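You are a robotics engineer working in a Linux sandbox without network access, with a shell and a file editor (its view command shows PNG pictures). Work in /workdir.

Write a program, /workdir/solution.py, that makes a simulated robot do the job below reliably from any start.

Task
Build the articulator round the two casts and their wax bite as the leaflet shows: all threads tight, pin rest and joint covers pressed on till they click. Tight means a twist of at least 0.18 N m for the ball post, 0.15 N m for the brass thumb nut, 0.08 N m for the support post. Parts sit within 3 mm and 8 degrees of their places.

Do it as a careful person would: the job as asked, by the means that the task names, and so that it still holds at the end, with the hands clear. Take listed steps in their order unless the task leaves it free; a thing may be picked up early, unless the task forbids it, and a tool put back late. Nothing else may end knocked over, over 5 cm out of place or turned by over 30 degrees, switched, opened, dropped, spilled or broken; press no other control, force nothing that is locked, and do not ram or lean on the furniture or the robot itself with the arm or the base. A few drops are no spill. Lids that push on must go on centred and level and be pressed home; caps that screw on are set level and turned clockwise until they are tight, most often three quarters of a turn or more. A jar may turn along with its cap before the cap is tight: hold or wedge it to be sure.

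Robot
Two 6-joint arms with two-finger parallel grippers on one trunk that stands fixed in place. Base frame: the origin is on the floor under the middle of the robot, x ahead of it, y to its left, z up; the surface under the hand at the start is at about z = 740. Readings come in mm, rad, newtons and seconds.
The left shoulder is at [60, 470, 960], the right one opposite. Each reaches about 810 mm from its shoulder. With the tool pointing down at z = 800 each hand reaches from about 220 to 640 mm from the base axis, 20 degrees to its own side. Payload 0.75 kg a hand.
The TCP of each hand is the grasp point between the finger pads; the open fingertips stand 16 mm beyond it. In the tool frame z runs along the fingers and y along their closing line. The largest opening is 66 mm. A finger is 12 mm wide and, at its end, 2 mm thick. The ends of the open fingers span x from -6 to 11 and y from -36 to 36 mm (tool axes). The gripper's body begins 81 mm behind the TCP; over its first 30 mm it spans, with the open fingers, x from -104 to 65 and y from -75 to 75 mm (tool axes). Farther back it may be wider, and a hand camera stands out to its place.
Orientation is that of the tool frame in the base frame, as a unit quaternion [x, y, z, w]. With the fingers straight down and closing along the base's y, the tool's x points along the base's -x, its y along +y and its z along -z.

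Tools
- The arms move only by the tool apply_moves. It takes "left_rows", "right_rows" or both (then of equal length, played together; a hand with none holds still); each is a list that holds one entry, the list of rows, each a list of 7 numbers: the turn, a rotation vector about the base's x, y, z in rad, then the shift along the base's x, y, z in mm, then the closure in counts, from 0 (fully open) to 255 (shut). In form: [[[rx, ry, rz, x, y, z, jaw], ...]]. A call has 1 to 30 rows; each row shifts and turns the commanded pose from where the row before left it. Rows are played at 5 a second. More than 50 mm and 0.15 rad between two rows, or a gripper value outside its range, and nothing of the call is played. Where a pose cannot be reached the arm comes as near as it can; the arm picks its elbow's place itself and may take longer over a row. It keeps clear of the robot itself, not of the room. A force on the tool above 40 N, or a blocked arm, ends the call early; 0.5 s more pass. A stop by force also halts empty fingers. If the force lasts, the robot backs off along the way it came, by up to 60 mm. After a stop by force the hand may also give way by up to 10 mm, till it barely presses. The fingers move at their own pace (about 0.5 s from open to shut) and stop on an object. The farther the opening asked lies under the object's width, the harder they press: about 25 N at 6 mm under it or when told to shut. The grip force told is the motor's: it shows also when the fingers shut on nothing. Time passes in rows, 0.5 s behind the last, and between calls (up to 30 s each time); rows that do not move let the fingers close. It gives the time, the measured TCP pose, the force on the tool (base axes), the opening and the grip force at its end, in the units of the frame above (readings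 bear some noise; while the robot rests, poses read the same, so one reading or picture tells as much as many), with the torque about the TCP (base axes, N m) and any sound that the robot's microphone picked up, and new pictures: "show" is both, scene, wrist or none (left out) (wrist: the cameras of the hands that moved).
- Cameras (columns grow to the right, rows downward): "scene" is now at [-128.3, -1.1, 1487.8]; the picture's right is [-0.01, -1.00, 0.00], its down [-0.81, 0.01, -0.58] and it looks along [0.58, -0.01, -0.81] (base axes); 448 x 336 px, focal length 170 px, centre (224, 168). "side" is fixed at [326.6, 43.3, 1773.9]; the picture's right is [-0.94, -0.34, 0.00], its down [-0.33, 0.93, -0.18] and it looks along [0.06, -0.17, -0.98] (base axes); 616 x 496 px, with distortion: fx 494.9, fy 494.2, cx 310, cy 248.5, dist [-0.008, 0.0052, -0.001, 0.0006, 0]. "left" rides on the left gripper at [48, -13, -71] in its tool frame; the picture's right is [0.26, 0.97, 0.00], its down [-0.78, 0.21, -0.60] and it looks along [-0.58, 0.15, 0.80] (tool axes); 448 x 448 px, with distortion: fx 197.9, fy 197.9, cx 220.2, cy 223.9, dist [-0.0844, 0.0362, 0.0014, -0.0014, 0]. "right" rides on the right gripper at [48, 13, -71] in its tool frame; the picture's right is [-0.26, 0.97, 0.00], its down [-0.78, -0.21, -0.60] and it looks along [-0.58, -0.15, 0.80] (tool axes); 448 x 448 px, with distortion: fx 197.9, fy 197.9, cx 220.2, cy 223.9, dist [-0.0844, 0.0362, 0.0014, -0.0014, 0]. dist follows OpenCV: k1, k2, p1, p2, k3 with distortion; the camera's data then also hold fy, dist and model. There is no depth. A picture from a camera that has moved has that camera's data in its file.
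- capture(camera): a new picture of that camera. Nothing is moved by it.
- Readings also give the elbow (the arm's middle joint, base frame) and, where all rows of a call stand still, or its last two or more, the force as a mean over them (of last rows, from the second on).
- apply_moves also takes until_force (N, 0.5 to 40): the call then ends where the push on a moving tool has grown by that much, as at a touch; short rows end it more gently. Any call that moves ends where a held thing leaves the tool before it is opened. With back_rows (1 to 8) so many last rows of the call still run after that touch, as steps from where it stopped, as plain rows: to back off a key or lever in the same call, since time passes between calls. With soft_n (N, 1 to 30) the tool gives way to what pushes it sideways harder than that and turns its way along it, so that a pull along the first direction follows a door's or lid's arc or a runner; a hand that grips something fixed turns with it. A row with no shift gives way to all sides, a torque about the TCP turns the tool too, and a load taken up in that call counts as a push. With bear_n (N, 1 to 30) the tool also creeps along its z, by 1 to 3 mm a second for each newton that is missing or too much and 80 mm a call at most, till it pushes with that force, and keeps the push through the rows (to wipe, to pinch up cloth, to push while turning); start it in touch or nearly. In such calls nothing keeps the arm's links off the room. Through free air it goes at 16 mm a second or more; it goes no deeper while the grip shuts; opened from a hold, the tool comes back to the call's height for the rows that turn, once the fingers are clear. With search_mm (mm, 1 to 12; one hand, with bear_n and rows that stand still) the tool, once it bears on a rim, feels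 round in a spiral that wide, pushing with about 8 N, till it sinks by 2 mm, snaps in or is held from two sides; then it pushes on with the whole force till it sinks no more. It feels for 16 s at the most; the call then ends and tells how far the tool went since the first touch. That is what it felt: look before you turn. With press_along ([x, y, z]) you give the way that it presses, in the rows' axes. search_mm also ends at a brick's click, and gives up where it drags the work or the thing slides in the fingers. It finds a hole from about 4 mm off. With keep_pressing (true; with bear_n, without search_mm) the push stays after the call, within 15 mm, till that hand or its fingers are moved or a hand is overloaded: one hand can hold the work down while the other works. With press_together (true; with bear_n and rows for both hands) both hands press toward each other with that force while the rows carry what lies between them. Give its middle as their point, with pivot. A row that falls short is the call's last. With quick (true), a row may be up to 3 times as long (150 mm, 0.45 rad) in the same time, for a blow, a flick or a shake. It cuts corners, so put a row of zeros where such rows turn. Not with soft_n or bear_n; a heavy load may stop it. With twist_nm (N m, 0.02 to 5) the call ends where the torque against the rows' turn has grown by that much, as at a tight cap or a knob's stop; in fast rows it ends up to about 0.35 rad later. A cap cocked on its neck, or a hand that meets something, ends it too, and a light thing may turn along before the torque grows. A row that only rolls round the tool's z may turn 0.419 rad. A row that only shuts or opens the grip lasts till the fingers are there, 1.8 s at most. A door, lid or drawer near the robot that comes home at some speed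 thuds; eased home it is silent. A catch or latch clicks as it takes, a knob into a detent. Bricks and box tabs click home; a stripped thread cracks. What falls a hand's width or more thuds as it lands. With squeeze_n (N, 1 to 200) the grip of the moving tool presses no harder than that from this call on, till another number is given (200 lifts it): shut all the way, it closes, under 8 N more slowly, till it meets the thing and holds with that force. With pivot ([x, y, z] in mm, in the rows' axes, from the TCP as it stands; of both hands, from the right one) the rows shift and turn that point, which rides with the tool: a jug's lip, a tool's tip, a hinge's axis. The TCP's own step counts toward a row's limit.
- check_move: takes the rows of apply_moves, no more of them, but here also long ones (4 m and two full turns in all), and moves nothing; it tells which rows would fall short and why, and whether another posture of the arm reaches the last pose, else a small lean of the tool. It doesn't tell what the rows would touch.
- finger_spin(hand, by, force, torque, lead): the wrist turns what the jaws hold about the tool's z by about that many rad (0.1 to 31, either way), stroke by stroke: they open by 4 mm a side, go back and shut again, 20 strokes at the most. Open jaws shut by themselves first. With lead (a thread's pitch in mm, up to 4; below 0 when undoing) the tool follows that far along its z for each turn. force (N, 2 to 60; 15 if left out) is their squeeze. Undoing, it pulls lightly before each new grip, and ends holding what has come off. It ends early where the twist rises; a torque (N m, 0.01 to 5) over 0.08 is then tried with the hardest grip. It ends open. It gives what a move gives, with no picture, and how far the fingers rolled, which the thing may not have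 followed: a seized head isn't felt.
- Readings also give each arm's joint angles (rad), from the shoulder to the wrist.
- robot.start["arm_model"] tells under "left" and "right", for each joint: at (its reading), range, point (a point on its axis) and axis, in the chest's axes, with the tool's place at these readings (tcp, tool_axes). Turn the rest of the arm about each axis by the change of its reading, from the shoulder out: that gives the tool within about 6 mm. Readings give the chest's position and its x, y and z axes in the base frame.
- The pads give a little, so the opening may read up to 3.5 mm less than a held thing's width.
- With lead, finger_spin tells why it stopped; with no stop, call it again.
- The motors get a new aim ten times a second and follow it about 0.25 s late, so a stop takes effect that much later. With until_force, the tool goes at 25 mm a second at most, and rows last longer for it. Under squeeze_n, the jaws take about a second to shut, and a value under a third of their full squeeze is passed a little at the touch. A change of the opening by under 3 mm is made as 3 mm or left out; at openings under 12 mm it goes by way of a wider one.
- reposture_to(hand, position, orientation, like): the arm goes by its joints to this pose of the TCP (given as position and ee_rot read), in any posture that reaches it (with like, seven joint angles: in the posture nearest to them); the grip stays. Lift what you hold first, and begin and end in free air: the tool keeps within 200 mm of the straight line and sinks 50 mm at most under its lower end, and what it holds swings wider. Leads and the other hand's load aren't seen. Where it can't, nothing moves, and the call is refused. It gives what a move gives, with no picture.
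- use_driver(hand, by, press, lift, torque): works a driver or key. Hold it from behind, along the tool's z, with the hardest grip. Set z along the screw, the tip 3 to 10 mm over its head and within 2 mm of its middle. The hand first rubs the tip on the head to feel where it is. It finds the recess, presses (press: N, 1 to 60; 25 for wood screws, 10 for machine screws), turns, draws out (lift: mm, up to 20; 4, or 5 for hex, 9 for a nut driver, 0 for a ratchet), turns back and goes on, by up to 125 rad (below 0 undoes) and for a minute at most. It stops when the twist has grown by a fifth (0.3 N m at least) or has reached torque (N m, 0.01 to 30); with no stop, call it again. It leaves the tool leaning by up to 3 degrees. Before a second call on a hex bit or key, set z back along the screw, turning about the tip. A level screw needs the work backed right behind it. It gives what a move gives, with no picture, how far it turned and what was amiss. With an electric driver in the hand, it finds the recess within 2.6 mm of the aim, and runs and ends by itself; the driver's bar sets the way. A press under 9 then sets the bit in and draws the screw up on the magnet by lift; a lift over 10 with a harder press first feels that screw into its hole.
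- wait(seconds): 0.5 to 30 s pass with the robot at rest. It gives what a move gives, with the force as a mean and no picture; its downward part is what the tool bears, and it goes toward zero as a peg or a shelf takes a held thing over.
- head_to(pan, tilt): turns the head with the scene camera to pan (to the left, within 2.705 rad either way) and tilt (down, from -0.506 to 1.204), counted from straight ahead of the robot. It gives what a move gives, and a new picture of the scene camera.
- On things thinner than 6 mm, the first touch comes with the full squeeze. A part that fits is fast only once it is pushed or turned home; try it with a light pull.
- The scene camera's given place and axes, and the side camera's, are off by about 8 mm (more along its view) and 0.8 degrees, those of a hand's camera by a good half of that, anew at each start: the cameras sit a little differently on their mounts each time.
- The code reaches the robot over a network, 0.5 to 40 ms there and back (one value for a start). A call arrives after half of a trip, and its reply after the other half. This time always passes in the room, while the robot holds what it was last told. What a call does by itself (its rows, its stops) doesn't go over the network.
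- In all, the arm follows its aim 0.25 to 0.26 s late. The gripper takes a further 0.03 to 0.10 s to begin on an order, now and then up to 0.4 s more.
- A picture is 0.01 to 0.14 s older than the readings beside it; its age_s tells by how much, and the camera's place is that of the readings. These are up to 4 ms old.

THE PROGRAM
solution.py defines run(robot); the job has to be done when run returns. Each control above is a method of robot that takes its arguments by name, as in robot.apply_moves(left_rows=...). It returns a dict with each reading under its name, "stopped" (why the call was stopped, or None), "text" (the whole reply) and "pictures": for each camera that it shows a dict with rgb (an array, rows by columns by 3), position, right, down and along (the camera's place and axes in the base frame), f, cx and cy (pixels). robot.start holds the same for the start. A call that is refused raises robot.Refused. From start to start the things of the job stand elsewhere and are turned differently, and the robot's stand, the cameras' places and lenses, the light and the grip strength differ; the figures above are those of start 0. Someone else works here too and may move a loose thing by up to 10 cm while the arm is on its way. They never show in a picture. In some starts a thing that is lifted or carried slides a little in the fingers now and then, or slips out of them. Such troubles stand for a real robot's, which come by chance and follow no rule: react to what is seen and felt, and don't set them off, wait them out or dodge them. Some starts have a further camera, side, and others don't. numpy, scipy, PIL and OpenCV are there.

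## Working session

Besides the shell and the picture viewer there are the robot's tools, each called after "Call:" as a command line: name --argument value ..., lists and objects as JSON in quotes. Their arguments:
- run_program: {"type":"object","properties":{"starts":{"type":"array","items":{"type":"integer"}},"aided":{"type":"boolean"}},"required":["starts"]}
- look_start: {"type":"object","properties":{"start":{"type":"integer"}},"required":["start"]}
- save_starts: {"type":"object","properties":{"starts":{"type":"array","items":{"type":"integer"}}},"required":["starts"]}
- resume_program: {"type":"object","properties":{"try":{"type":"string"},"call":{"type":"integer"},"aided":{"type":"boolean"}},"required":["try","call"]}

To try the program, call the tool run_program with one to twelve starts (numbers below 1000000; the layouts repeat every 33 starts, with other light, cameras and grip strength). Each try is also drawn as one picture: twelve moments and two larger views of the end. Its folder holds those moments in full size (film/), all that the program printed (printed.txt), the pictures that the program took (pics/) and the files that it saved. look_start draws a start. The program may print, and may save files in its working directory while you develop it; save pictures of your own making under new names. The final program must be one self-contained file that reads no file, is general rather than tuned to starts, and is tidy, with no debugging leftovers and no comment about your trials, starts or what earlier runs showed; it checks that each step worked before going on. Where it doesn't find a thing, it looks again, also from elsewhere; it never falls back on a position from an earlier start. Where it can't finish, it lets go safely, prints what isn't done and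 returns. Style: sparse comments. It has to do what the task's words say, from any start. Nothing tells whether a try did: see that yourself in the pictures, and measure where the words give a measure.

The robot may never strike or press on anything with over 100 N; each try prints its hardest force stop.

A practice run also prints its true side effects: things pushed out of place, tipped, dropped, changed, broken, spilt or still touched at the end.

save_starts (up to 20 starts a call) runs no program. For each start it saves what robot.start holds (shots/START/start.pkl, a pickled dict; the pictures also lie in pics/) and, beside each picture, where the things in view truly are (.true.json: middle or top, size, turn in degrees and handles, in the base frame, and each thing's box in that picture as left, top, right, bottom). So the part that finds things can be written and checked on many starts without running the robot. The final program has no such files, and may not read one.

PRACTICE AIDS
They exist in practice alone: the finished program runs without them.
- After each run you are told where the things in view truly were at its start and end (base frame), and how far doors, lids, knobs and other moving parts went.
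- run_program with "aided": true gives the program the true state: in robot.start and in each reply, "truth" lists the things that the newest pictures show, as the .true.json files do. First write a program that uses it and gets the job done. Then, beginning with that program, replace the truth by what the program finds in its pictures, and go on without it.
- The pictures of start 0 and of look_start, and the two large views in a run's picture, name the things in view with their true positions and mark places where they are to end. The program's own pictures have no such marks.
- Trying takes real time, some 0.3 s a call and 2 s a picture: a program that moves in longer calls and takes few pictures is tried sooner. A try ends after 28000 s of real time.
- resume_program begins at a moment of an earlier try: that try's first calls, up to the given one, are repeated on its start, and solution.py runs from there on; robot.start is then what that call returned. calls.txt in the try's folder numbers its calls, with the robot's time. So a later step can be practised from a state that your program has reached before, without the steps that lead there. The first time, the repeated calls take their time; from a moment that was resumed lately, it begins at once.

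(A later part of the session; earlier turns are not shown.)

Call:
run_program --starts '[0,4,5,7,9,11,14,16,20,23,27,30]'

```text
start 0: the program ran to its end; ended at 77 s after 58 calls; force stops 0; side effects: none; picture: runs/007_start0/film.png
truly, at the start (base frame, mm): articulator base middle [575.0, -168.0, 794.0], turned -101.0 degrees; pillar middle [528.0, 185.0, 781.0], turned -90.0 degrees; pillar middle [476.0, 185.0, 781.0], turned -90.0 degrees; cross bar middle [418.0, -68.0, 746.0], turned -103.0 degrees; green mounting plate middle [346.0, -400.0, 747.0], turned -73.0 degrees; plaster block middle [565.0, -309.0, 751.0], turned -69.0 degrees; lower cast middle [479.0, -413.0, 752.0], turned -87.0 degrees; wax bite middle [384.0, -313.0, 745.0], turned -85.0 degrees; upper cast middle [468.0, -312.0, 754.0], turned -117.0 degrees; plaster block middle [496.0, -498.0, 751.0], turned -101.0 degrees; red mounting plate middle [573.0, -403.0, 756.0], turned -106.0 degrees; upper arm middle [635.0, 57.0, 751.0], turned -97.0 degrees; guide pin middle [579.0, 186.0, 812.0], turned -90.0 degrees; ball post middle [336.0, -96.0, 758.0], turned -83.0 degrees; ball post middle [407.0, -192.0, 758.0], turned -97.0 degrees; pin rest middle [340.0, -211.0, 748.0], turned -96.0 degrees
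truly, at the end (base frame, mm): articulator base middle [575.0, -168.0, 794.0], turned -101.0 degrees; pillar middle [528.0, 185.0, 781.0], turned -90.0 degrees; pillar middle [476.0, 185.0, 781.0], turned -90.0 degrees; cross bar middle [418.0, -68.0, 746.0], turned -103.0 degrees; green mounting plate middle [346.0, -400.0, 747.0], turned -73.0 degrees; plaster block middle [565.0, -309.0, 751.0], turned -69.0 degrees; lower cast middle [479.0, -413.0, 752.0], turned -87.0 degrees; wax bite middle [384.0, -313.0, 745.0], turned -85.0 degrees; upper cast middle [468.0, -312.0, 754.0], turned -117.0 degrees; plaster block middle [496.0, -498.0, 751.0], turned -101.0 degrees; red mounting plate middle [573.0, -403.0, 756.0], turned -106.0 degrees; upper arm middle [635.0, 57.0, 751.0], turned -97.0 degrees; guide pin middle [579.0, 186.0, 812.0], turned -90.0 degrees; ball post middle [336.0, -96.0, 758.0], turned -83.0 degrees; ball post middle [407.0, -192.0, 758.0], turned -97.0 degrees; pin rest middle [340.0, -211.0, 748.0], turned -96.0 degrees
sync 0.8 [-4.00000000e-01  6.00000000e-01 -4.20000000e+00  9.99862354e-03
  3.99944941e-03 -7.99889883e-06]
sync 1.5 [ 2.00000000e-01  3.00000000e-01 -8.00000000e-01 -1.99995533e-06
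  1.99995533e-03 -5.99986600e-06]
 [-0.2  1.4  2.2] 0.7 | [-0.4 -1.5 -1.8] 0.3 | [-0.3 -1.5 -1.2] 0.4 | [-0.1 -1.4 -0.6] 0.4 | [ 0.  -0.1 -0.3] | [ 0.6 -1.  -0.4] | down [1.6 0.3 2.6]
 [-0.8  0.1  0.7] 0.2 | [-0.7  0.3 -0.3] 0.2 | [-0.7  0.3 -0.6] 0.2 | [0.7 0.1 0.2] 0.3 | [ 1. -1.  0.] | [ 0.2 -0.1  0.1] | down [ 0.8 -0.1  0.3]
 [ 0.2 -1.   0.9] 0.3 | [ 0.8 -0.6  0.8] 0.1 | [0.4 0.2 0.3] 0.1 | [0.4 0.2 0.3] 0.1 | [-0.4  0.6 -0.2] | [-0.3  0.3 -0.6] | down [-0.4  0.6  0.7]
 [-0.7 -0.5  0.7] 0.2 | [-0.3 -0.2 -0. ] 0.2 | [-0.3 -0.2 -0. ] 0.2 | [-0.4 -0.3 -1.1] 0.2 | [-0.3  0.2 -0.3] | [ 0.9  0.6 -0.6] | down [0.7 0.9 1.9]
 [ 1.2 -0.6  0.7] 0.3 | [ 0.4 -0.7 -0.5] 0.2 | [ 0.5 -0.6 -0.5] 0.1 | [ 0.3 -0.9 -1.1] 0.2 | [ 0.7  0.7 -0.3] | [ 0.   0.9 -1.1] | down [0.7 1.2 2.2]
 [-1.3  0.6  1. ] 0.3 | [-0.8  0.3 -1.5] 0.3 | [0.3 1.1 1.3] 0.4 | [ 0.9 -0.4  0.2] 0.4 | [ 1.9 -0.5  1.1] | [1.4 0.3 0.9] | down [-0.4  0.4  0.3]
[[-1.6  6.9 -1.8 -3.  -2.9 -2.1]
 [-0.3 49.1  5.6 -0.2  1.1  0.8]]

start 4: the program ran to its end; ended at 76 s after 58 calls; force stops 0; side effects: none; picture: runs/007_start4/film.png
truly, at the start (base frame, mm): articulator base middle [577.0, -150.0, 794.0], turned -86.0 degrees; pillar middle [528.0, 185.0, 781.0], turned -90.0 degrees; pillar middle [476.0, 185.0, 781.0], turned -90.0 degrees; cross bar middle [380.0, 44.0, 746.0], turned -90.0 degrees; green mounting plate middle [380.0, -415.0, 747.0], turned -90.0 degrees; plaster block middle [572.0, -313.0, 751.0], turned -109.0 degrees; lower cast middle [467.0, -366.0, 752.0], turned -71.0 degrees; wax bite middle [379.0, -282.0, 745.0], turned -63.0 degrees; upper cast middle [477.0, -283.0, 754.0], turned -82.0 degrees; plaster block middle [481.0, -467.0, 751.0], turned -96.0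 degrees; red mounting plate middle [575.0, -415.0, 756.0], turned -90.0 degrees; upper arm middle [542.0, 52.0, 751.0], turned -109.0 degrees; guide pin middle [579.0, 186.0, 812.0], turned -90.0 degrees; ball post middle [415.0, -97.0, 758.0], turned -105.0 degrees; ball post middle [439.0, -149.0, 758.0], turned -60.0 degrees; pin rest middle [368.0, -202.0, 748.0], turned -67.0 degrees
truly, at the end (base frame, mm): articulator base middle [577.0, -150.0, 794.0], turned -86.0 degrees; pillar middle [528.0, 185.0, 781.0], turned -90.0 degrees; pillar middle [476.0, 185.0, 781.0], turned -90.0 degrees; cross bar middle [380.0, 44.0, 746.0], turned -90.0 degrees; green mounting plate middle [380.0, -415.0, 747.0], turned -90.0 degrees; plaster block middle [572.0, -313.0, 751.0], turned -109.0 degrees; lower cast middle [467.0, -366.0, 752.0], turned -71.0 degrees; wax bite middle [379.0, -282.0, 745.0], turned -63.0 degrees; upper cast middle [477.0, -283.0, 754.0], turned -82.0 degrees; plaster block middle [481.0, -467.0, 751.0], turned -96.0 degrees; red mounting plate middle [575.0, -415.0, 756.0], turned -90.0 degrees; upper arm middle [542.0, 52.0, 751.0], turned -109.0 degrees; guide pin middle [579.0, 186.0, 812.0], turned -90.0 degrees; ball post middle [415.0, -97.0, 758.0], turned -105.0 degrees; ball post middle [439.0, -149.0, 758.0], turned -60.0 degrees; pin rest middle [368.0, -202.0, 748.0], turned -67.0 degrees
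sync 0.8 [ 0.00000000e+00 -2.00000000e-01 -3.50000000e+00  6.00349971e-03
  3.99366720e-03  3.30345712e-20]
sync 1.5 [ 0.1 -0.2 -0.1  0.   0.   0. ]
 [-0.2 -0.2 -0.1] 0.1 | [-0.2 -0.2 -0.2] 0.1 | [-0.2 -0.2 -0.2] 0.1 | [-0.2 -0.2 -0.2] 0.1 | [ 0.4 -0.7  0.9] | [-0.4 -0.9 -2.7] | down [ 0.4 -0.5 -0. ]
 [0.3 1.  0.9] 0.3 | [-0.2  0.9 -1.3] 0.2 | [-0.1  0.2 -0.6] 0.3 | [-0.   0.2 -0.1] 0.2 | [-0.5  0.2  1.4] | [-0.5  0.3  1.3] | down [ 0.6 -0.1  0.5]
 [-0.6 -0.5 -0.9] 0.3 | [ 0.4 -0.1 -1.3] 0.2 | [ 0.5  0.1 -0.5] 0.1 | [ 0.4  0.1 -0.5] 0.1 | [-0.1  0.1 -0.6] | [-0.1  0.1 -0.1] | down [1.6 0.5 2.9]
 [-0.2 -1.5  1.7] 0.0 | [ 0.  -0.5  0.2] 0.2 | [ 0.6 -0.1 -0.4] 0.2 | [ 0.3  0.3 -0.3] 0.3 | [-0.5 -0.1  0.3] | [-0.5 -0.1  0.3] | down [-0.7 -0.3 -0.5]
 [-0.3  0.1  0.5] 0.1 | [-0.8 -0.2 -1.6] 0.3 | [ 0.4 -0.7 -1.3] 0.2 | [ 0.1  0.4 -1.1] 0.2 | [ 0.5 -0.5 -0.8] | [-0.2 -1.  -0.3] | down [ 1.  -0.1  2. ]
 [-0.4  0.5  1.2] 0.4 | [-0.3  0.5  1.1] 0.2 | [1.1 0.4 0.2] 0.3 | [ 0.4  0.1 -0.8] 0.1 | [0.9 1.1 1.1] | [-0.5 -0.6 -1.2] | down [-0.4 -0.5  0.3]
[[-0.6  3.6  4.4 -1.1 -9.3 -2.8]
 [-0.6 50.8 18.2 -1.1 -3.6  3.1]]

start 5: the program ran to its end; ended at 78 s after 58 calls; force stops 0; side effects: none; picture: runs/007_start5/film.png
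truly, at the start (base frame, mm): articulator base middle [522.0, -163.0, 794.0], turned -91.0 degrees; pillar middle [528.0, 185.0, 781.0], turned -90.0 degrees; pillar middle [476.0, 185.0, 781.0], turned -90.0 degrees; cross bar middle [343.0, 49.0, 746.0], turned -70.0 degrees; green mounting plate middle [351.0, -408.0, 747.0], turned -86.0 degrees; plaster block middle [548.0, -296.0, 751.0], turned -63.0 degrees; lower cast middle [493.0, -423.0, 752.0], turned -94.0 degrees; wax bite middle [393.0, -322.0, 745.0], turned -82.0 degrees; upper cast middle [466.0, -333.0, 754.0], turned -80.0 degrees; plaster block middle [459.0, -513.0, 751.0], turned -114.0 degrees; red mounting plate middle [610.0, -416.0, 756.0], turned -99.0 degrees; upper arm middle [493.0, 26.0, 751.0], turned -92.0 degrees; guide pin middle [579.0, 186.0, 812.0], turned -90.0 degrees; ball post middle [408.0, -200.0, 758.0], turned -103.0 degrees; ball post middle [359.0, -132.0, 758.0], turned -104.0 degrees; pin rest middle [321.0, -214.0, 748.0], turned -96.0 degrees
truly, at the end (base frame, mm): articulator base middle [522.0, -163.0, 794.0], turned -91.0 degrees; pillar middle [528.0, 185.0, 781.0], turned -90.0 degrees; pillar middle [476.0, 185.0, 781.0], turned -90.0 degrees; cross bar middle [343.0, 49.0, 746.0], turned -70.0 degrees; green mounting plate middle [351.0, -408.0, 747.0], turned -86.0 degrees; plaster block middle [548.0, -296.0, 751.0], turned -63.0 degrees; lower cast middle [493.0, -423.0, 752.0], turned -94.0 degrees; wax bite middle [393.0, -322.0, 745.0], turned -82.0 degrees; upper cast middle [466.0, -333.0, 754.0], turned -80.0 degrees; plaster block middle [459.0, -513.0, 751.0], turned -114.0 degrees; red mounting plate middle [610.0, -416.0, 756.0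], turned -99.0 degrees; upper arm middle [493.0, 26.0, 751.0], turned -92.0 degrees; guide pin middle [579.0, 186.0, 812.0], turned -90.0 degrees; ball post middle [408.0, -200.0, 758.0], turned -103.0 degrees; ball post middle [359.0, -132.0, 758.0], turned -104.0 degrees; pin rest middle [321.0, -214.0, 748.0], turned -96.0 degrees
sync 0.8 [ 1.00000000e-01  0.00000000e+00 -2.80000000e+00  3.99961070e-03
  5.68962812e-19 -1.59984428e-05]
sync 1.5 [ 0.   0.  -0.1  0.   0.   0. ]
 [-1.1 -0.4 -2.4] 0.4 | [ 0.8  0.6 -1.3] 0.3 | [ 0.7  1.7 -0.8] 0.3 | [ 0.3 -0.4 -0.6] 0.1 | [ 0.7 -0.7 -0.5] | [ 1.5 -0.2  0.9] | down [-2.4 -0.8 -1. ]
 [-1.4 -1.4 -0.2] 0.6 | [ 0.5  0.8 -0.7] 0.5 | [1.  1.4 2.9] 0.5 | [-0.2 -0.   0.3] 0.3 | [-0.2 -2.1 -1.8] | [-0.5  0.7  0.9] | down [-0.4  0.6 -0. ]
 [0.3 0.3 0.8] 0.5 | [ 0.   0.1 -0.9] 0.2 | [-0.1  0.1 -0.7] 0.2 | [ 0.   0.1 -0.4] 0.2 | [0.4 0.1 0.1] | [0.4 0.1 0.1] | down [-0.1  1.   1.9]
 [-0.6 -0.7  0.4] 0.2 | [-0.8 -1.  -2.2] 0.3 | [-0.7  0.2 -1.4] 0.3 | [ 0.3 -0.6  1.5] 0.5 | [-0.4  0.9  1.2] | [-0.3  0.8  1.2] | down [-0.  -0.3  1. ]
 [ 1.3 -0.3  0.3] 0.4 | [ 0.4 -0.1  1.7] 0.3 | [-0.3 -1.1 -0.5] 0.1 | [-0.4 -0.9 -1.4] 0.3 | [-0.2 -0.6 -1.2] | [ 1.4 -0.5 -0.3] | down [0.6 1.  0.1]
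 [-1.1  0.1  1.4] 0.2 | [0.2 0.4 0.2] 0.4 | [ 1.1  1.3 -0. ] 0.3 | [0.3 0.4 1.1] 0.1 | [-0.5 -0.3  1. ] | [0.4 0.6 0.5] | down [ 0.3  0.3 -0.4]
[[-2.1  5.  -4.7  1.4  0.  -3.1]
 [-1.  49.6 14.7  1.4  4.2 -1.7]]

start 7: the program ran to its end; ended at 77 s after 58 calls; force stops 0; side effects: none; picture: runs/007_start7/film.png
truly, at the start (base frame, mm): articulator base middle [496.0, -164.0, 794.0], turned -117.0 degrees; pillar middle [528.0, 185.0, 781.0], turned -90.0 degrees; pillar middle [476.0, 185.0, 781.0], turned -90.0 degrees; cross bar middle [438.0, 37.0, 746.0], turned -109.0 degrees; green mounting plate middle [399.0, -415.0, 747.0], turned -73.0 degrees; plaster block middle [576.0, -333.0, 751.0], turned -108.0 degrees; lower cast middle [496.0, -405.0, 752.0], turned -87.0 degrees; wax bite middle [329.0, -314.0, 745.0], turned -83.0 degrees; upper cast middle [454.0, -323.0, 754.0], turned -71.0 degrees; plaster block middle [481.0, -546.0, 751.0], turned -60.0 degrees; red mounting plate middle [597.0, -415.0, 756.0], turned -91.0 degrees; upper arm middle [580.0, 69.0, 751.0], turned -84.0 degrees; guide pin middle [579.0, 186.0, 812.0], turned -90.0 degrees; ball post middle [346.0, -17.0, 758.0], turned -102.0 degrees; ball post middle [354.0, -145.0, 758.0], turned -99.0 degrees; pin rest middle [343.0, -216.0, 748.0], turned -89.0 degrees
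truly, at the end (base frame, mm): articulator base middle [496.0, -164.0, 794.0], turned -117.0 degrees; pillar middle [528.0, 185.0, 781.0], turned -90.0 degrees; pillar middle [476.0, 185.0, 781.0], turned -90.0 degrees; cross bar middle [438.0, 37.0, 746.0], turned -109.0 degrees; green mounting plate middle [399.0, -415.0, 747.0], turned -73.0 degrees; plaster block middle [576.0, -333.0, 751.0], turned -108.0 degrees; lower cast middle [496.0, -405.0, 752.0], turned -87.0 degrees; wax bite middle [329.0, -314.0, 745.0], turned -83.0 degrees; upper cast middle [454.0, -323.0, 754.0], turned -71.0 degrees; plaster block middle [481.0, -546.0, 751.0], turned -60.0 degrees; red mounting plate middle [597.0, -415.0, 756.0], turned -91.0 degrees; upper arm middle [580.0, 69.0, 751.0], turned -84.0 degrees; guide pin middle [579.0, 186.0, 812.0], turned -90.0 degrees; ball post middle [346.0, -17.0, 758.0], turned -102.0 degrees; ball post middle [354.0, -145.0, 758.0], turned -99.0 degrees; pin rest middle [343.0, -216.0, 748.0], turned -89.0 degrees
sync 0.8 [-3.00000000e-01  2.00000000e-01 -4.70000000e+00  9.99881349e-03
  7.99905079e-03  2.59969151e-05]
sync 1.5 [ 0.1         0.1        -0.2         0.          0.00199992  0.        ]
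 [ 1.2 -0.2  0.2] 0.2 | [ 0.7  0.1 -0.9] 0.6 | [-0.9  0.7 -0.5] 0.4 | [0.8 1.2 2.8] 0.3 | [ 0.7 -0.5  0.4] | [ 0.4 -0.4 -0.5] | down [ 0.3 -0.8  1.6]
 [-1.9  1.  -0.8] 0.1 | [-0.4 -0.4 -1.1] 0.2 | [ 0.2 -0.1 -0.3] 0.2 | [-0.2 -0.9  0.1] 0.1 | [-0.1 -1.3 -0.2] | [ 1.6 -0.4  0.5] | down [ 0.1 -0.6  0.1]
 [0.8 0.6 0.7] 0.4 | [ 0.  -0.4 -1.3] 0.1 | [-0.3 -0.7  0.1] 0.1 | [ 0.1 -0.4  0.4] 0.2 | [-0.2  0.4  0.1] | [ 0.2  0.6 -0.1] | down [1.8 0.5 1.9]
 [0.4 0.5 2.1] 0.3 | [-0.3  1.  -0. ] 0.4 | [-0.1  0.3 -1.2] 0.2 | [-0.8 -0.6 -0.9] 0.4 | [ 0.2 -0.6 -0.7] | [ 0.4 -0.5 -0.5] | down [-0.   0.8  1.9]
 [-1.4 -0.7  0.1] 0.2 | [-0.9 -0.8 -2.5] 0.3 | [-0.4 -0.4 -1.8] 0.1 | [0.8 0.3 0.3] 0.0 | [ 0.4 -0.1  0.5] | [ 0.4 -0.1  0.4] | down [1.  0.1 0.3]
 [-0.3  0.6  2.5] 0.3 | [-0.7  0.2  0.5] 0.2 | [-1.5  0.9 -1.2] 0.4 | [-0.6  0.3 -1.1] 0.3 | [-0.1 -0.   0.4] | [1.3 0.6 0.1] | down [ 1.4 -0.3  1.7]
[[-0.7  6.2  1.1 -1.2 -0.2 -3. ]
 [ 0.6 47.9 10.5  0.1  2.   3.6]]

start 9: the program ran to its end; ended at 77 s after 58 calls; force stops 0; side effects: none; picture: runs/007_start9/film.png
truly, at the start (base frame, mm): articulator base middle [511.0, -141.0, 794.0], turned -75.0 degrees; pillar middle [528.0, 185.0, 781.0], turned -90.0 degrees; pillar middle [476.0, 185.0, 781.0], turned -90.0 degrees; cross bar middle [377.0, 94.0, 746.0], turned -94.0 degrees; green mounting plate middle [345.0, -410.0, 747.0], turned -116.0 degrees; plaster block middle [547.0, -303.0, 751.0], turned -92.0 degrees; lower cast middle [474.0, -416.0, 752.0], turned -89.0 degrees; wax bite middle [378.0, -320.0, 745.0], turned -93.0 degrees; upper cast middle [467.0, -322.0, 754.0], turned -59.0 degrees; plaster block middle [454.0, -523.0, 751.0], turned -125.0 degrees; red mounting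 plate middle [548.0, -439.0, 756.0], turned -95.0 degrees; upper arm middle [557.0, 49.0, 751.0], turned -97.0 degrees; guide pin middle [579.0, 186.0, 812.0], turned -90.0 degrees; ball post middle [350.0, -68.0, 758.0], turned -72.0 degrees; ball post middle [354.0, -156.0, 758.0], turned -79.0 degrees; pin rest middle [320.0, -210.0, 748.0], turned -96.0 degrees
truly, at the end (base frame, mm): articulator base middle [511.0, -141.0, 794.0], turned -75.0 degrees; pillar middle [528.0, 185.0, 781.0], turned -90.0 degrees; pillar middle [476.0, 185.0, 781.0], turned -90.0 degrees; cross bar middle [377.0, 94.0, 746.0], turned -94.0 degrees; green mounting plate middle [345.0, -410.0, 747.0], turned -116.0 degrees; plaster block middle [547.0, -303.0, 751.0], turned -92.0 degrees; lower cast middle [474.0, -416.0, 752.0], turned -89.0 degrees; wax bite middle [378.0, -320.0, 745.0], turned -93.0 degrees; upper cast middle [467.0, -322.0, 754.0], turned -59.0 degrees; plaster block middle [454.0, -523.0, 751.0], turned -125.0 degrees; red mounting plate middle [548.0, -439.0, 756.0], turned -95.0 degrees; upper arm middle [557.0, 49.0, 751.0], turned -97.0 degrees; guide pin middle [579.0, 186.0, 812.0], turned -90.0 degrees; ball post middle [350.0, -68.0, 758.0], turned -72.0 degrees; ball post middle [354.0, -156.0, 758.0], turned -79.0 degrees; pin rest middle [320.0, -210.0, 748.0], turned -96.0 degrees
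sync 0.8 [ 1.00000000e-01  7.00000000e-01 -5.40000000e+00  1.40036428e-02
  5.98499255e-03 -7.99865359e-06]
sync 1.5 [0. 0. 0. 0. 0. 0.]
 [ 0.9 -2.   0.1] 0.4 | [ 0.8  0.1 -0. ] 0.4 | [-1.4  0.5 -0.1] 0.2 | [-1.6  0.5 -0.1] 0.3 | [1.3 0.6 1. ] | [-0.9 -0.2 -1.1] | down [1.  0.6 1.6]
 [-0.3 -0.8 -0.7] 0.2 | [ 1.1 -0.3 -1.2] 0.4 | [ 0.6  0.4 -1. ] 0.4 | [ 0.5  0.2 -1. ] 0.4 | [-0.3  0.1  1.4] | [-0.6 -1.5 -1.3] | down [ 0.4 -1.8  0.8]
 [1.9 0.4 0.8] 0.1 | [-0.1 -0.6 -1.1] 0.3 | [-0.1 -0.7 -1. ] 0.3 | [ 0.3 -0.5 -0.1] 0.3 | [ 0.2 -0.1  0.2] | [ 0.2 -0.1  0.2] | down [-0.8  0.9 -0.3]
 [0.7 1.4 2. ] 0.2 | [-1.   0.2 -0.9] 0.0 | [-0.9  0.2 -0. ] 0.1 | [-0.8  0.3  0.5] 0.1 | [-0.6  1.1  0.5] | [-0.6  0.8  0.1] | down [ 0.2 -0.6  2. ]
 [ 0.4 -0.3  1.5] 0.3 | [-0.1 -0.8  0.2] 0.3 | [ 0.9 -1.3 -1. ] 0.3 | [ 0.6 -1.1 -1. ] 0.3 | [-0.9 -0.1  0.5] | [ 0.2 -0.8  0.8] | down [ 0.  -0.4 -0.1]
 [-0.1  1.8  1.6] 0.2 | [-0.6  1.3  0.3] 0.2 | [0.3 0.7 0.1] 0.3 | [-0.7 -0.  -0.8] 0.3 | [-0.  -0.1  0.6] | [-0.  -0.1  0.5] | down [-1.1  0.2  0.4]
[[ 1.3  3.5 -2.5 -1.4  0.8 -0.3]
 [ 1.3 48.3  9.2 -0.3  7.2  1.6]]

start 11: the program ran to its end; ended at 77 s after 58 calls; force stops 0; side effects: none; picture: runs/007_start11/film.png
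truly, at the start (base frame, mm): articulator base middle [526.0, -152.0, 794.0], turned -86.0 degrees; pillar middle [528.0, 185.0, 781.0], turned -90.0 degrees; pillar middle [476.0, 185.0, 781.0], turned -90.0 degrees; cross bar middle [357.0, 19.0, 746.0], turned -86.0 degrees; green mounting plate middle [336.0, -420.0, 747.0], turned -99.0 degrees; plaster block middle [579.0, -315.0, 751.0], turned -94.0 degrees; lower cast middle [479.0, -376.0, 752.0], turned -73.0 degrees; wax bite middle [333.0, -296.0, 745.0], turned -83.0 degrees; upper cast middle [451.0, -289.0, 754.0], turned -92.0 degrees; plaster block middle [481.0, -559.0, 751.0], turned -80.0 degrees; red mounting plate middle [588.0, -444.0, 756.0], turned -119.0 degrees; upper arm middle [535.0, 28.0, 751.0], turned -89.0 degrees; guide pin middle [579.0, 186.0, 812.0], turned -90.0 degrees; ball post middle [322.0, -86.0, 758.0], turned -90.0 degrees; ball post middle [395.0, -133.0, 758.0], turned -83.0 degrees; pin rest middle [338.0, -220.0, 748.0], turned -104.0 degrees
truly, at the end (base frame, mm): articulator base middle [526.0, -152.0, 794.0], turned -86.0 degrees; pillar middle [528.0, 185.0, 781.0], turned -90.0 degrees; pillar middle [476.0, 185.0, 781.0], turned -90.0 degrees; cross bar middle [357.0, 19.0, 746.0], turned -86.0 degrees; green mounting plate middle [336.0, -420.0, 747.0], turned -99.0 degrees; plaster block middle [579.0, -315.0, 751.0], turned -94.0 degrees; lower cast middle [479.0, -376.0, 752.0], turned -73.0 degrees; wax bite middle [333.0, -296.0, 745.0], turned -83.0 degrees; upper cast middle [451.0, -289.0, 754.0], turned -92.0 degrees; plaster block middle [481.0, -559.0, 751.0], turned -80.0 degrees; red mounting plate middle [588.0, -444.0, 756.0],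 turned -119.0 degrees; upper arm middle [535.0, 28.0, 751.0], turned -89.0 degrees; guide pin middle [579.0, 186.0, 812.0], turned -90.0 degrees; ball post middle [322.0, -86.0, 758.0], turned -90.0 degrees; ball post middle [395.0, -133.0, 758.0], turned -83.0 degrees; pin rest middle [338.0, -220.0, 748.0], turned -104.0 degrees
sync 0.8 [ 0.00000000e+00  3.00000000e-01 -5.20000000e+00  9.99882348e-03
  3.99952939e-03 -1.19985882e-05]
sync 1.5 [ 0.00000000e+00  1.00000000e-01 -4.00000000e-01  9.99953336e-06
  2.00790630e-03  1.99190704e-03]
 [ 0.3 -0.2  2.3] 0.4 | [ 0.2 -0.7  0.2] 0.4 | [ 0.2 -0.7  0.2] 0.4 | [-0.  -0.3  0.2] 0.3 | [-1.5 -0.9 -0.7] | [-1.  -0.4 -0.8] | down [-0.2  0.3  0.7]
 [ 0.1 -0.   0.9] 0.2 | [ 0.1 -0.   0.9] 0.2 | [-0.1  0.4 -0.5] 0.3 | [-0.3  0.4 -1.6] 0.2 | [-0.6 -0.4 -1.3] | [ 0.3 -0.5  0.9] | down [ 0.  -0.2  1. ]
 [-0.2 -1.2  0.3] 0.1 | [-0.5 -1.5 -1.4] 0.6 | [ 0.1 -0.   0.8] 0.2 | [ 0.7 -0.5  1.5] 0.1 | [1.4 0.4 2.1] | [ 0.5  0.3 -0.6] | down [1.  0.4 0.4]
 [ 0.2 -0.4  0.6] 0.4 | [-0.2 -0.7 -1.8] 0.3 | [0.  0.4 0.9] 0.3 | [-0.1  0.4  0.7] 0.3 | [-0.7  0.2 -0.9] | [-0.8  0.1 -0.9] | down [-0.6  1.2  1. ]
 [-0.   0.9  1.1] 0.5 | [-0.8 -0.9 -1. ] 0.4 | [ 0.3 -0.3  0. ] 0.2 | [-0.1 -0.2 -0.8] 0.1 | [ 0.1 -0.6 -0.7] | [ 0.2 -0.6 -0.7] | down [-0.9 -0.5  1.1]
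 [0.5 0.7 2.4] 0.1 | [0.1 0.5 0.7] 0.2 | [-0.7 -0.5 -1.3] 0.3 | [-1.4 -0.5 -0.9] 0.1 | [-0.5  0.2  1.3] | [0.4 0.5 1. ] | down [-0.5 -0.3 -0.8]
[[-1.2  4.  -0.5  0.1 -5.6  0.6]
 [-1.2 44.1 18.4  0.7  3.9  0.6]]

start 14: the program ran to its end; ended at 78 s after 58 calls; force stops 0; side effects: none; picture: runs/007_start14/film.png
truly, at the start (base frame, mm): articulator base middle [535.0, -162.0, 794.0], turned -102.0 degrees; pillar middle [528.0, 185.0, 781.0], turned -90.0 degrees; pillar middle [476.0, 185.0, 781.0], turned -90.0 degrees; cross bar middle [359.0, 4.0, 746.0], turned -72.0 degrees; green mounting plate middle [369.0, -423.0, 747.0], turned -88.0 degrees; plaster block middle [563.0, -308.0, 751.0], turned -96.0 degrees; lower cast middle [459.0, -423.0, 752.0], turned -100.0 degrees; wax bite middle [362.0, -323.0, 745.0], turned -90.0 degrees; upper cast middle [459.0, -318.0, 754.0], turned -110.0 degrees; plaster block middle [475.0, -519.0, 751.0], turned -72.0 degrees; red mounting plate middle [585.0, -447.0, 756.0], turned -72.0 degrees; upper arm middle [506.0, 67.0, 751.0], turned -97.0 degrees; guide pin middle [579.0, 186.0, 812.0], turned -90.0 degrees; ball post middle [411.0, -146.0, 758.0], turned -91.0 degrees; ball post middle [345.0, -106.0, 758.0], turned -94.0 degrees; pin rest middle [350.0, -202.0, 748.0], turned -98.0 degrees
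truly, at the end (base frame, mm): articulator base middle [535.0, -162.0, 794.0], turned -102.0 degrees; pillar middle [528.0, 185.0, 781.0], turned -90.0 degrees; pillar middle [476.0, 185.0, 781.0], turned -90.0 degrees; cross bar middle [359.0, 4.0, 746.0], turned -72.0 degrees; green mounting plate middle [369.0, -423.0, 747.0], turned -88.0 degrees; plaster block middle [563.0, -308.0, 751.0], turned -96.0 degrees; lower cast middle [459.0, -423.0, 752.0], turned -100.0 degrees; wax bite middle [362.0, -323.0, 745.0], turned -90.0 degrees; upper cast middle [459.0, -318.0, 754.0], turned -110.0 degrees; plaster block middle [475.0, -519.0, 751.0], turned -72.0 degrees; red mounting plate middle [585.0, -447.0, 756.0], turned -72.0 degrees; upper arm middle [506.0, 67.0, 751.0], turned -97.0 degrees; guide pin middle [579.0, 186.0, 812.0], turned -90.0 degrees; ball post middle [411.0, -146.0, 758.0], turned -91.0 degrees; ball post middle [345.0, -106.0, 758.0], turned -94.0 degrees; pin rest middle [350.0, -202.0, 748.0], turned -98.0 degrees
sync 0.8 [-1.00000000e-01  3.00000000e-01 -3.50000000e+00  8.01098261e-03
  3.97549512e-03  1.99974603e-03]
sync 1.6 [ 0.1         0.         -0.1         0.          0.00199996  0.        ]
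 [-0.4 -1.   0.2] 0.3 | [-0.4 -0.7 -0. ] 0.4 | [ 0.7  1.  -0.2] 0.0 | [ 1.2  0.8 -0.1] 0.2 | [-0.6  0.9 -0.1] | [-0.6  0.5  1.1] | down [-1.   0.5  0.3]
 [ 1.2 -0.6  0.5] 0.5 | [ 0.5 -0.  -1.6] 0.1 | [-1.3 -0.   0.5] 0.2 | [-0.8  0.3  0.6] 0.3 | [ 0.2 -0.2  0.4] | [ 0.2 -0.2  0.4] | down [ 0.1 -0.1 -0. ]
 [ 0.1 -0.6  0.8] 0.3 | [ 0.5 -1.2 -1. ] 0.1 | [ 0.  -0.2 -0.6] 0.2 | [-0.1 -0.1  0.1] 0.3 | [0.4 0.4 0.8] | [0.2 0.6 0.7] | down [ 0.1 -0.3  0.5]
 [0.5 0.1 0.8] 0.4 | [ 0.2  0.  -0.1] 0.2 | [ 0.2  0.  -0.1] 0.2 | [ 0.2  0.  -0.1] 0.2 | [-1.2 -0.5 -0.4] | [ 0.2  0.7 -0.7] | down [0.2 0.1 0.8]
 [-0.   0.1  0.3] 0.1 | [ 0.3 -0.  -0.6] 0.0 | [-0.  -0.2 -1. ] 0.1 | [ 0.1 -0.4 -1. ] 0.1 | [1.4 0.1 1. ] | [ 0.5 -0.3  1.1] | down [ 0.1 -0.3  1.3]
 [-0.7  1.2  0.7] 0.4 | [-0.6  1.1 -0.8] 0.1 | [-0.1  0.7  0.5] 0.2 | [-0.   0.6  0.6] 0.2 | [-0.6 -0.5  0.1] | [-0.2 -0.3 -0.4] | down [-0.1 -0.5 -1. ]
[[-2.2  5.  -4.6  2.6 -1.1 -2.7]
 [ 0.9 46.5 12.   6.7  8.9 -1.5]]

start 16: the program ran to its end; ended at 78 s after 58 calls; force stops 0; side effects: none; picture: runs/007_start16/film.png
truly, at the start (base frame, mm): articulator base middle [562.0, -146.0, 794.0], turned -113.0 degrees; pillar middle [528.0, 185.0, 781.0], turned -90.0 degrees; pillar middle [476.0, 185.0, 781.0], turned -90.0 degrees; cross bar middle [405.0, 98.0, 746.0], turned -95.0 degrees; green mounting plate middle [353.0, -410.0, 747.0], turned -91.0 degrees; plaster block middle [546.0, -341.0, 751.0], turned -88.0 degrees; lower cast middle [475.0, -422.0, 752.0], turned -109.0 degrees; wax bite middle [349.0, -245.0, 745.0], turned -105.0 degrees; upper cast middle [454.0, -291.0, 754.0], turned -86.0 degrees; plaster block middle [475.0, -558.0, 751.0], turned -73.0 degrees; red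 mounting plate middle [605.0, -432.0, 756.0], turned -67.0 degrees; upper arm middle [599.0, 68.0, 751.0], turned -93.0 degrees; guide pin middle [579.0, 186.0, 812.0], turned -90.0 degrees; ball post middle [388.0, -92.0, 758.0], turned -73.0 degrees; ball post middle [344.0, -169.0, 758.0], turned -83.0 degrees; pin rest middle [409.0, -144.0, 748.0], turned -84.0 degrees
truly, at the end (base frame, mm): articulator base middle [562.0, -146.0, 794.0], turned -113.0 degrees; pillar middle [528.0, 185.0, 781.0], turned -90.0 degrees; pillar middle [476.0, 185.0, 781.0], turned -90.0 degrees; cross bar middle [405.0, 98.0, 746.0], turned -95.0 degrees; green mounting plate middle [353.0, -410.0, 747.0], turned -91.0 degrees; plaster block middle [546.0, -341.0, 751.0], turned -88.0 degrees; lower cast middle [475.0, -422.0, 752.0], turned -109.0 degrees; wax bite middle [349.0, -245.0, 745.0], turned -105.0 degrees; upper cast middle [454.0, -291.0, 754.0], turned -86.0 degrees; plaster block middle [475.0, -558.0, 751.0], turned -73.0 degrees; red mounting plate middle [605.0, -432.0, 756.0], turned -67.0 degrees; upper arm middle [599.0, 68.0, 751.0], turned -93.0 degrees; guide pin middle [579.0, 186.0, 812.0], turned -90.0 degrees; ball post middle [388.0, -92.0, 758.0], turned -73.0 degrees; ball post middle [344.0, -169.0, 758.0], turned -83.0 degrees; pin rest middle [409.0, -144.0, 748.0], turned -84.0 degrees
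sync 0.8 [-5.00000000e-01  1.10000000e+00 -5.50000000e+00  1.40117161e-02
  7.96870113e-03  2.02167047e-03]
sync 1.5 [0.  0.1 0.  0.  0.  0. ]
 [1.7 0.7 2.8] 0.4 | [1.3 0.5 1.3] 0.4 | [-0.5 -0.3 -0.9] 0.4 | [-1.5 -0.9 -1. ] 0.4 | [-0.6 -1.3  0.3] | [ 0.7 -0.5  0.2] | down [-0.6 -1.6 -0. ]
 [-0.4 -0.3  2.9] 0.3 | [-0.2 -0.3 -0.3] 0.3 | [-0.6  0.5 -0.3] 0.3 | [-0.4  0.3 -0.4] 0.3 | [-0.5 -0.6 -0.4] | [ 0.9 -0.8 -0.2] | down [0.3 0.8 0.4]
 [ 0.7  0.3 -0. ] 0.2 | [-0.5 -0.5 -2.1] 0.4 | [ 0.3 -0.4  0.3] 0.3 | [ 0.3 -0.4  0.3] 0.3 | [ 0.8 -0.2 -0. ] | [-0.5 -0.  -0.2] | down [1.4 0.3 1.5]
 [0.4 0.2 0.7] 0.2 | [-0.5 -0.3 -0.7] 0.2 | [-0.5 -0.3 -0.7] 0.2 | [-1.5 -0.2 -3.1] 0.2 | [-2.  -0.4 -0.5] | [-0.8 -0.3  1.3] | down [-0.3  0.  -0.3]
 [0.3 1.1 1.8] 0.1 | [0.2 1.  0.2] 0.1 | [-0.2  0.1 -1. ] 0.3 | [ 0.1 -0.  -1.8] 0.1 | [ 0.4 -0.2  1.7] | [ 0.  -1.  -0.9] | down [-0.6 -1.3 -0.5]
 [-0.4  0.4  1.3] 0.3 | [-0.1 -0.6 -1.5] 0.4 | [-0.  -0.3 -1.6] 0.2 | [-0.  -0.3 -1.6] 0.2 | [-0.5  0.5  0.1] | [0.1 1.  1.1] | down [0.5 0.9 1.5]
[[-0.   4.3  6.1  0.6 -3.  -4.9]
 [ 1.  48.  11.5  4.  -3.   1.5]]

start 20: the program ran to its end; ended at 78 s after 58 calls; force stops 0; side effects: none; picture: runs/007_start20/film.png
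truly, at the start (base frame, mm): articulator base middle [517.0, -197.0, 794.0], turned -85.0 degrees; pillar middle [528.0, 185.0, 781.0], turned -90.0 degrees; pillar middle [476.0, 185.0, 781.0], turned -90.0 degrees; cross bar middle [429.0, 15.0, 746.0], turned -61.0 degrees; green mounting plate middle [323.0, -411.0, 747.0], turned -90.0 degrees; plaster block middle [560.0, -334.0, 751.0], turned -89.0 degrees; lower cast middle [475.0, -415.0, 752.0], turned -90.0 degrees; wax bite middle [389.0, -331.0, 745.0], turned -94.0 degrees; upper cast middle [463.0, -338.0, 754.0], turned -95.0 degrees; plaster block middle [491.0, -531.0, 751.0], turned -99.0 degrees; red mounting plate middle [629.0, -448.0, 756.0], turned -73.0 degrees; upper arm middle [582.0, 40.0, 751.0], turned -83.0 degrees; guide pin middle [579.0, 186.0, 812.0], turned -90.0 degrees; ball post middle [347.0, -91.0, 758.0], turned -56.0 degrees; ball post middle [352.0, -148.0, 758.0], turned -90.0 degrees; pin rest middle [315.0, -246.0, 748.0], turned -89.0 degrees
truly, at the end (base frame, mm): articulator base middle [517.0, -197.0, 794.0], turned -85.0 degrees; pillar middle [528.0, 185.0, 781.0], turned -90.0 degrees; pillar middle [476.0, 185.0, 781.0], turned -90.0 degrees; cross bar middle [429.0, 15.0, 746.0], turned -61.0 degrees; green mounting plate middle [323.0, -411.0, 747.0], turned -90.0 degrees; plaster block middle [560.0, -334.0, 751.0], turned -89.0 degrees; lower cast middle [475.0, -415.0, 752.0], turned -90.0 degrees; wax bite middle [389.0, -331.0, 745.0], turned -94.0 degrees; upper cast middle [463.0, -338.0, 754.0], turned -95.0 degrees; plaster block middle [491.0, -531.0, 751.0], turned -99.0 degrees; red mounting plate middle [629.0, -448.0, 756.0], turned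 -73.0 degrees; upper arm middle [582.0, 40.0, 751.0], turned -83.0 degrees; guide pin middle [579.0, 186.0, 812.0], turned -90.0 degrees; ball post middle [347.0, -91.0, 758.0], turned -56.0 degrees; ball post middle [352.0, -148.0, 758.0], turned -90.0 degrees; pin rest middle [315.0, -246.0, 748.0], turned -89.0 degrees
sync 0.8 [ 0.00000000e+00 -1.00000000e-01 -3.70000000e+00  8.00101855e-03
  1.99175568e-03 -1.59980376e-05]
sync 1.5 [ 1.00000000e-01  1.00000000e-01  0.00000000e+00  1.99996733e-03
  1.67921416e-18 -7.99986934e-06]
 [ 0.1 -0.  -2.1] 0.3 | [-0.  -0.3 -1.3] 0.2 | [1.1 0.7 2.8] 0.4 | [-0.8 -0.2 -0. ] 0.1 | [0.9 0.8 0.5] | [0.7 0.7 0.5] | down [-0.1 -0.3 -0.1]
 [-0.5  1.5 -0.6] 0.8 | [-0.4 -0.7 -2.9] 0.5 | [-0.  -0.2 -0.8] 0.2 | [-0.5 -0.5  0.4] 0.2 | [ 0.3 -0.4  1.2] | [ 0.3 -0.4  1.2] | down [-0.5 -1.1 -1.6]
 [-0.4  0.3 -1.5] 0.2 | [ 0.8 -1.   0.8] 0.3 | [ 0.3 -1.1  0.8] 0.2 | [ 0.7 -0.1 -0.5] 0.1 | [0.  0.7 0.6] | [ 0.1 -0.4  1. ] | down [-0.5 -0.5 -0.3]
 [-1.1 -0.3  0.1] 0.1 | [1.5 1.7 1.9] 0.3 | [ 0.5  0.4 -1. ] 0.1 | [-0.9 -0.8 -0.3] 0.2 | [-0.8 -0.9 -1. ] | [-0.1 -0.1 -0.1] | down [0.8 0.7 0.5]
 [-0.1 -0.1  0.5] 0.2 | [ 0.3  0.2 -1. ] 0.5 | [ 0.9  0.8 -0.7] 0.2 | [ 0.2 -0.3 -0.1] 0.2 | [ 0.7 -1.2 -0.1] | [ 0.2 -0.5  0. ] | down [0.3 0.6 0.8]
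 [-0.8 -0.  -0.2] 0.2 | [-0.5  0.2 -0.3] 0.5 | [-0.5  0.2 -0.3] 0.2 | [-0.5  0.2 -0.3] 0.2 | [0.1 0.3 1.5] | [0.8 1.  0.4] | down [-0.7  0.8 -0.6]
[[-0.4  1.4  2.4 -2.2 -6.4 -1.2]
 [ 2.9 50.3 18.1 -0.1  0.   3.1]]

start 23: the program ran to its end; ended at 78 s after 58 calls; force stops 0; side effects: none; picture: runs/007_start23/film.png
truly, at the start (base frame, mm): articulator base middle [536.0, -185.0, 794.0], turned -93.0 degrees; pillar middle [528.0, 185.0, 781.0], turned -90.0 degrees; pillar middle [476.0, 185.0, 781.0], turned -90.0 degrees; cross bar middle [368.0, 39.0, 746.0], turned -116.0 degrees; green mounting plate middle [354.0, -403.0, 747.0], turned -82.0 degrees; plaster block middle [570.0, -322.0, 751.0], turned -94.0 degrees; lower cast middle [472.0, -425.0, 752.0], turned -82.0 degrees; wax bite middle [383.0, -316.0, 745.0], turned -77.0 degrees; upper cast middle [465.0, -335.0, 754.0], turned -77.0 degrees; plaster block middle [502.0, -560.0, 751.0], turned -112.0 degrees; red mounting plate middle [631.0, -423.0, 756.0], turned -109.0 degrees; upper arm middle [593.0, 26.0, 751.0], turned -83.0 degrees; guide pin middle [579.0, 186.0, 812.0], turned -90.0 degrees; ball post middle [350.0, -66.0, 758.0], turned -101.0 degrees; ball post middle [438.0, -77.0, 758.0], turned -93.0 degrees; pin rest middle [380.0, -243.0, 748.0], turned -125.0 degrees
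truly, at the end (base frame, mm): articulator base middle [536.0, -185.0, 794.0], turned -93.0 degrees; pillar middle [528.0, 185.0, 781.0], turned -90.0 degrees; pillar middle [476.0, 185.0, 781.0], turned -90.0 degrees; cross bar middle [368.0, 39.0, 746.0], turned -116.0 degrees; green mounting plate middle [354.0, -403.0, 747.0], turned -82.0 degrees; plaster block middle [570.0, -322.0, 751.0], turned -94.0 degrees; lower cast middle [472.0, -425.0, 752.0], turned -82.0 degrees; wax bite middle [383.0, -316.0, 745.0], turned -77.0 degrees; upper cast middle [465.0, -335.0, 754.0], turned -77.0 degrees; plaster block middle [502.0, -560.0, 751.0], turned -112.0 degrees; red mounting plate middle [631.0, -423.0, 756.0], turned -109.0 degrees; upper arm middle [593.0, 26.0, 751.0], turned -83.0 degrees; guide pin middle [579.0, 186.0, 812.0], turned -90.0 degrees; ball post middle [350.0, -66.0, 758.0], turned -101.0 degrees; ball post middle [438.0, -77.0, 758.0], turned -93.0 degrees; pin rest middle [380.0, -243.0, 748.0], turned -125.0 degrees
sync 0.8 [ 0.00000000e+00  2.00000000e-01 -2.10000000e+00  6.00148187e-03
  1.99382787e-03 -3.99965470e-06]
sync 1.5 [ 0.1 -0.2  0.   0.   0.   0. ]
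 [ 1.1 -0.8 -0.1] 0.4 | [ 0.7 -0.1 -1.4] 0.4 | [-0.2  1.3 -0.4] 0.4 | [-0.5  1.2 -0. ] 0.4 | [ 0.5 -0.2  0.5] | [1.7 0.5 0.6] | down [-1.  -0.7  0.6]
 [-0.6  0.3  1.3] 0.3 | [-0.3  0.3 -1.3] 0.2 | [-0.5 -0.1 -1.4] 0.2 | [-0.   0.2 -0.2] 0.2 | [ 0.5 -0.  -0.2] | [ 0.6 -0.  -0.2] | down [ 1.5 -0.3  1.5]
 [ 1.1 -2.1  0.4] 0.3 | [-0.3 -0.7 -0.3] 0.3 | [ 0.8 -0.2 -0.8] 0.3 | [ 0.7 -0.2 -0.4] 0.3 | [ 0.5  1.  -0.3] | [ 0.2  0.9 -0.3] | down [-1.  -0.2  1.6]
 [-0.4 -0.5  1.5] 0.2 | [-0.5 -0.5 -0. ] 0.2 | [ 0.3  0.6 -0.3] 0.5 | [-0.2 -0.1 -0.9] 0.1 | [-1.5 -0.8 -0.9] | [-0.3  0.3 -0.9] | down [1.3 0.6 1.1]
 [-0.   0.5 -0.2] 0.3 | [ 0.4  0.7 -0.5] 0.1 | [-0.   0.2 -0.3] 0.2 | [-0.   0.2 -0.3] 0.2 | [ 0.4 -1.3 -0.5] | [ 0.1 -1.   0.4] | down [-0.7 -0.6  0.6]
 [-0.9  1.   1.2] 0.1 | [-0.7  0.8 -0.1] 0.1 | [-0.  -0.2 -0.8] 0.3 | [-0.  -0.2 -1.1] 0.3 | [ 0.8 -1.2 -0. ] | [ 0.5 -1.  -0. ] | down [0.5 0.6 2.3]
[[-3.   7.5 -4.8  0.3  4.2 -3.8]
 [-0.  51.6  7.   1.9  7.2 -0.9]]

start 27: the program ran to its end; ended at 78 s after 58 calls; force stops 0; side effects: none; picture: runs/007_start27/film.png
truly, at the start (base frame, mm): articulator base middle [508.0, -169.0, 794.0], turned -113.0 degrees; pillar middle [528.0, 185.0, 781.0], turned -90.0 degrees; pillar middle [476.0, 185.0, 781.0], turned -90.0 degrees; cross bar middle [421.0, 52.0, 746.0], turned -110.0 degrees; green mounting plate middle [417.0, -446.0, 747.0], turned -62.0 degrees; plaster block middle [570.0, -327.0, 751.0], turned -72.0 degrees; lower cast middle [498.0, -434.0, 752.0], turned -92.0 degrees; wax bite middle [340.0, -318.0, 745.0], turned -101.0 degrees; upper cast middle [467.0, -331.0, 754.0], turned -92.0 degrees; plaster block middle [498.0, -516.0, 751.0], turned -93.0 degrees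; red mounting plate middle [605.0, -445.0, 756.0], turned -101.0 degrees; upper arm middle [586.0, 49.0, 751.0], turned -86.0 degrees; guide pin middle [579.0, 186.0, 812.0], turned -90.0 degrees; ball post middle [344.0, -42.0, 758.0], turned -91.0 degrees; ball post middle [336.0, -109.0, 758.0], turned -57.0 degrees; pin rest middle [328.0, -247.0, 748.0], turned -90.0 degrees
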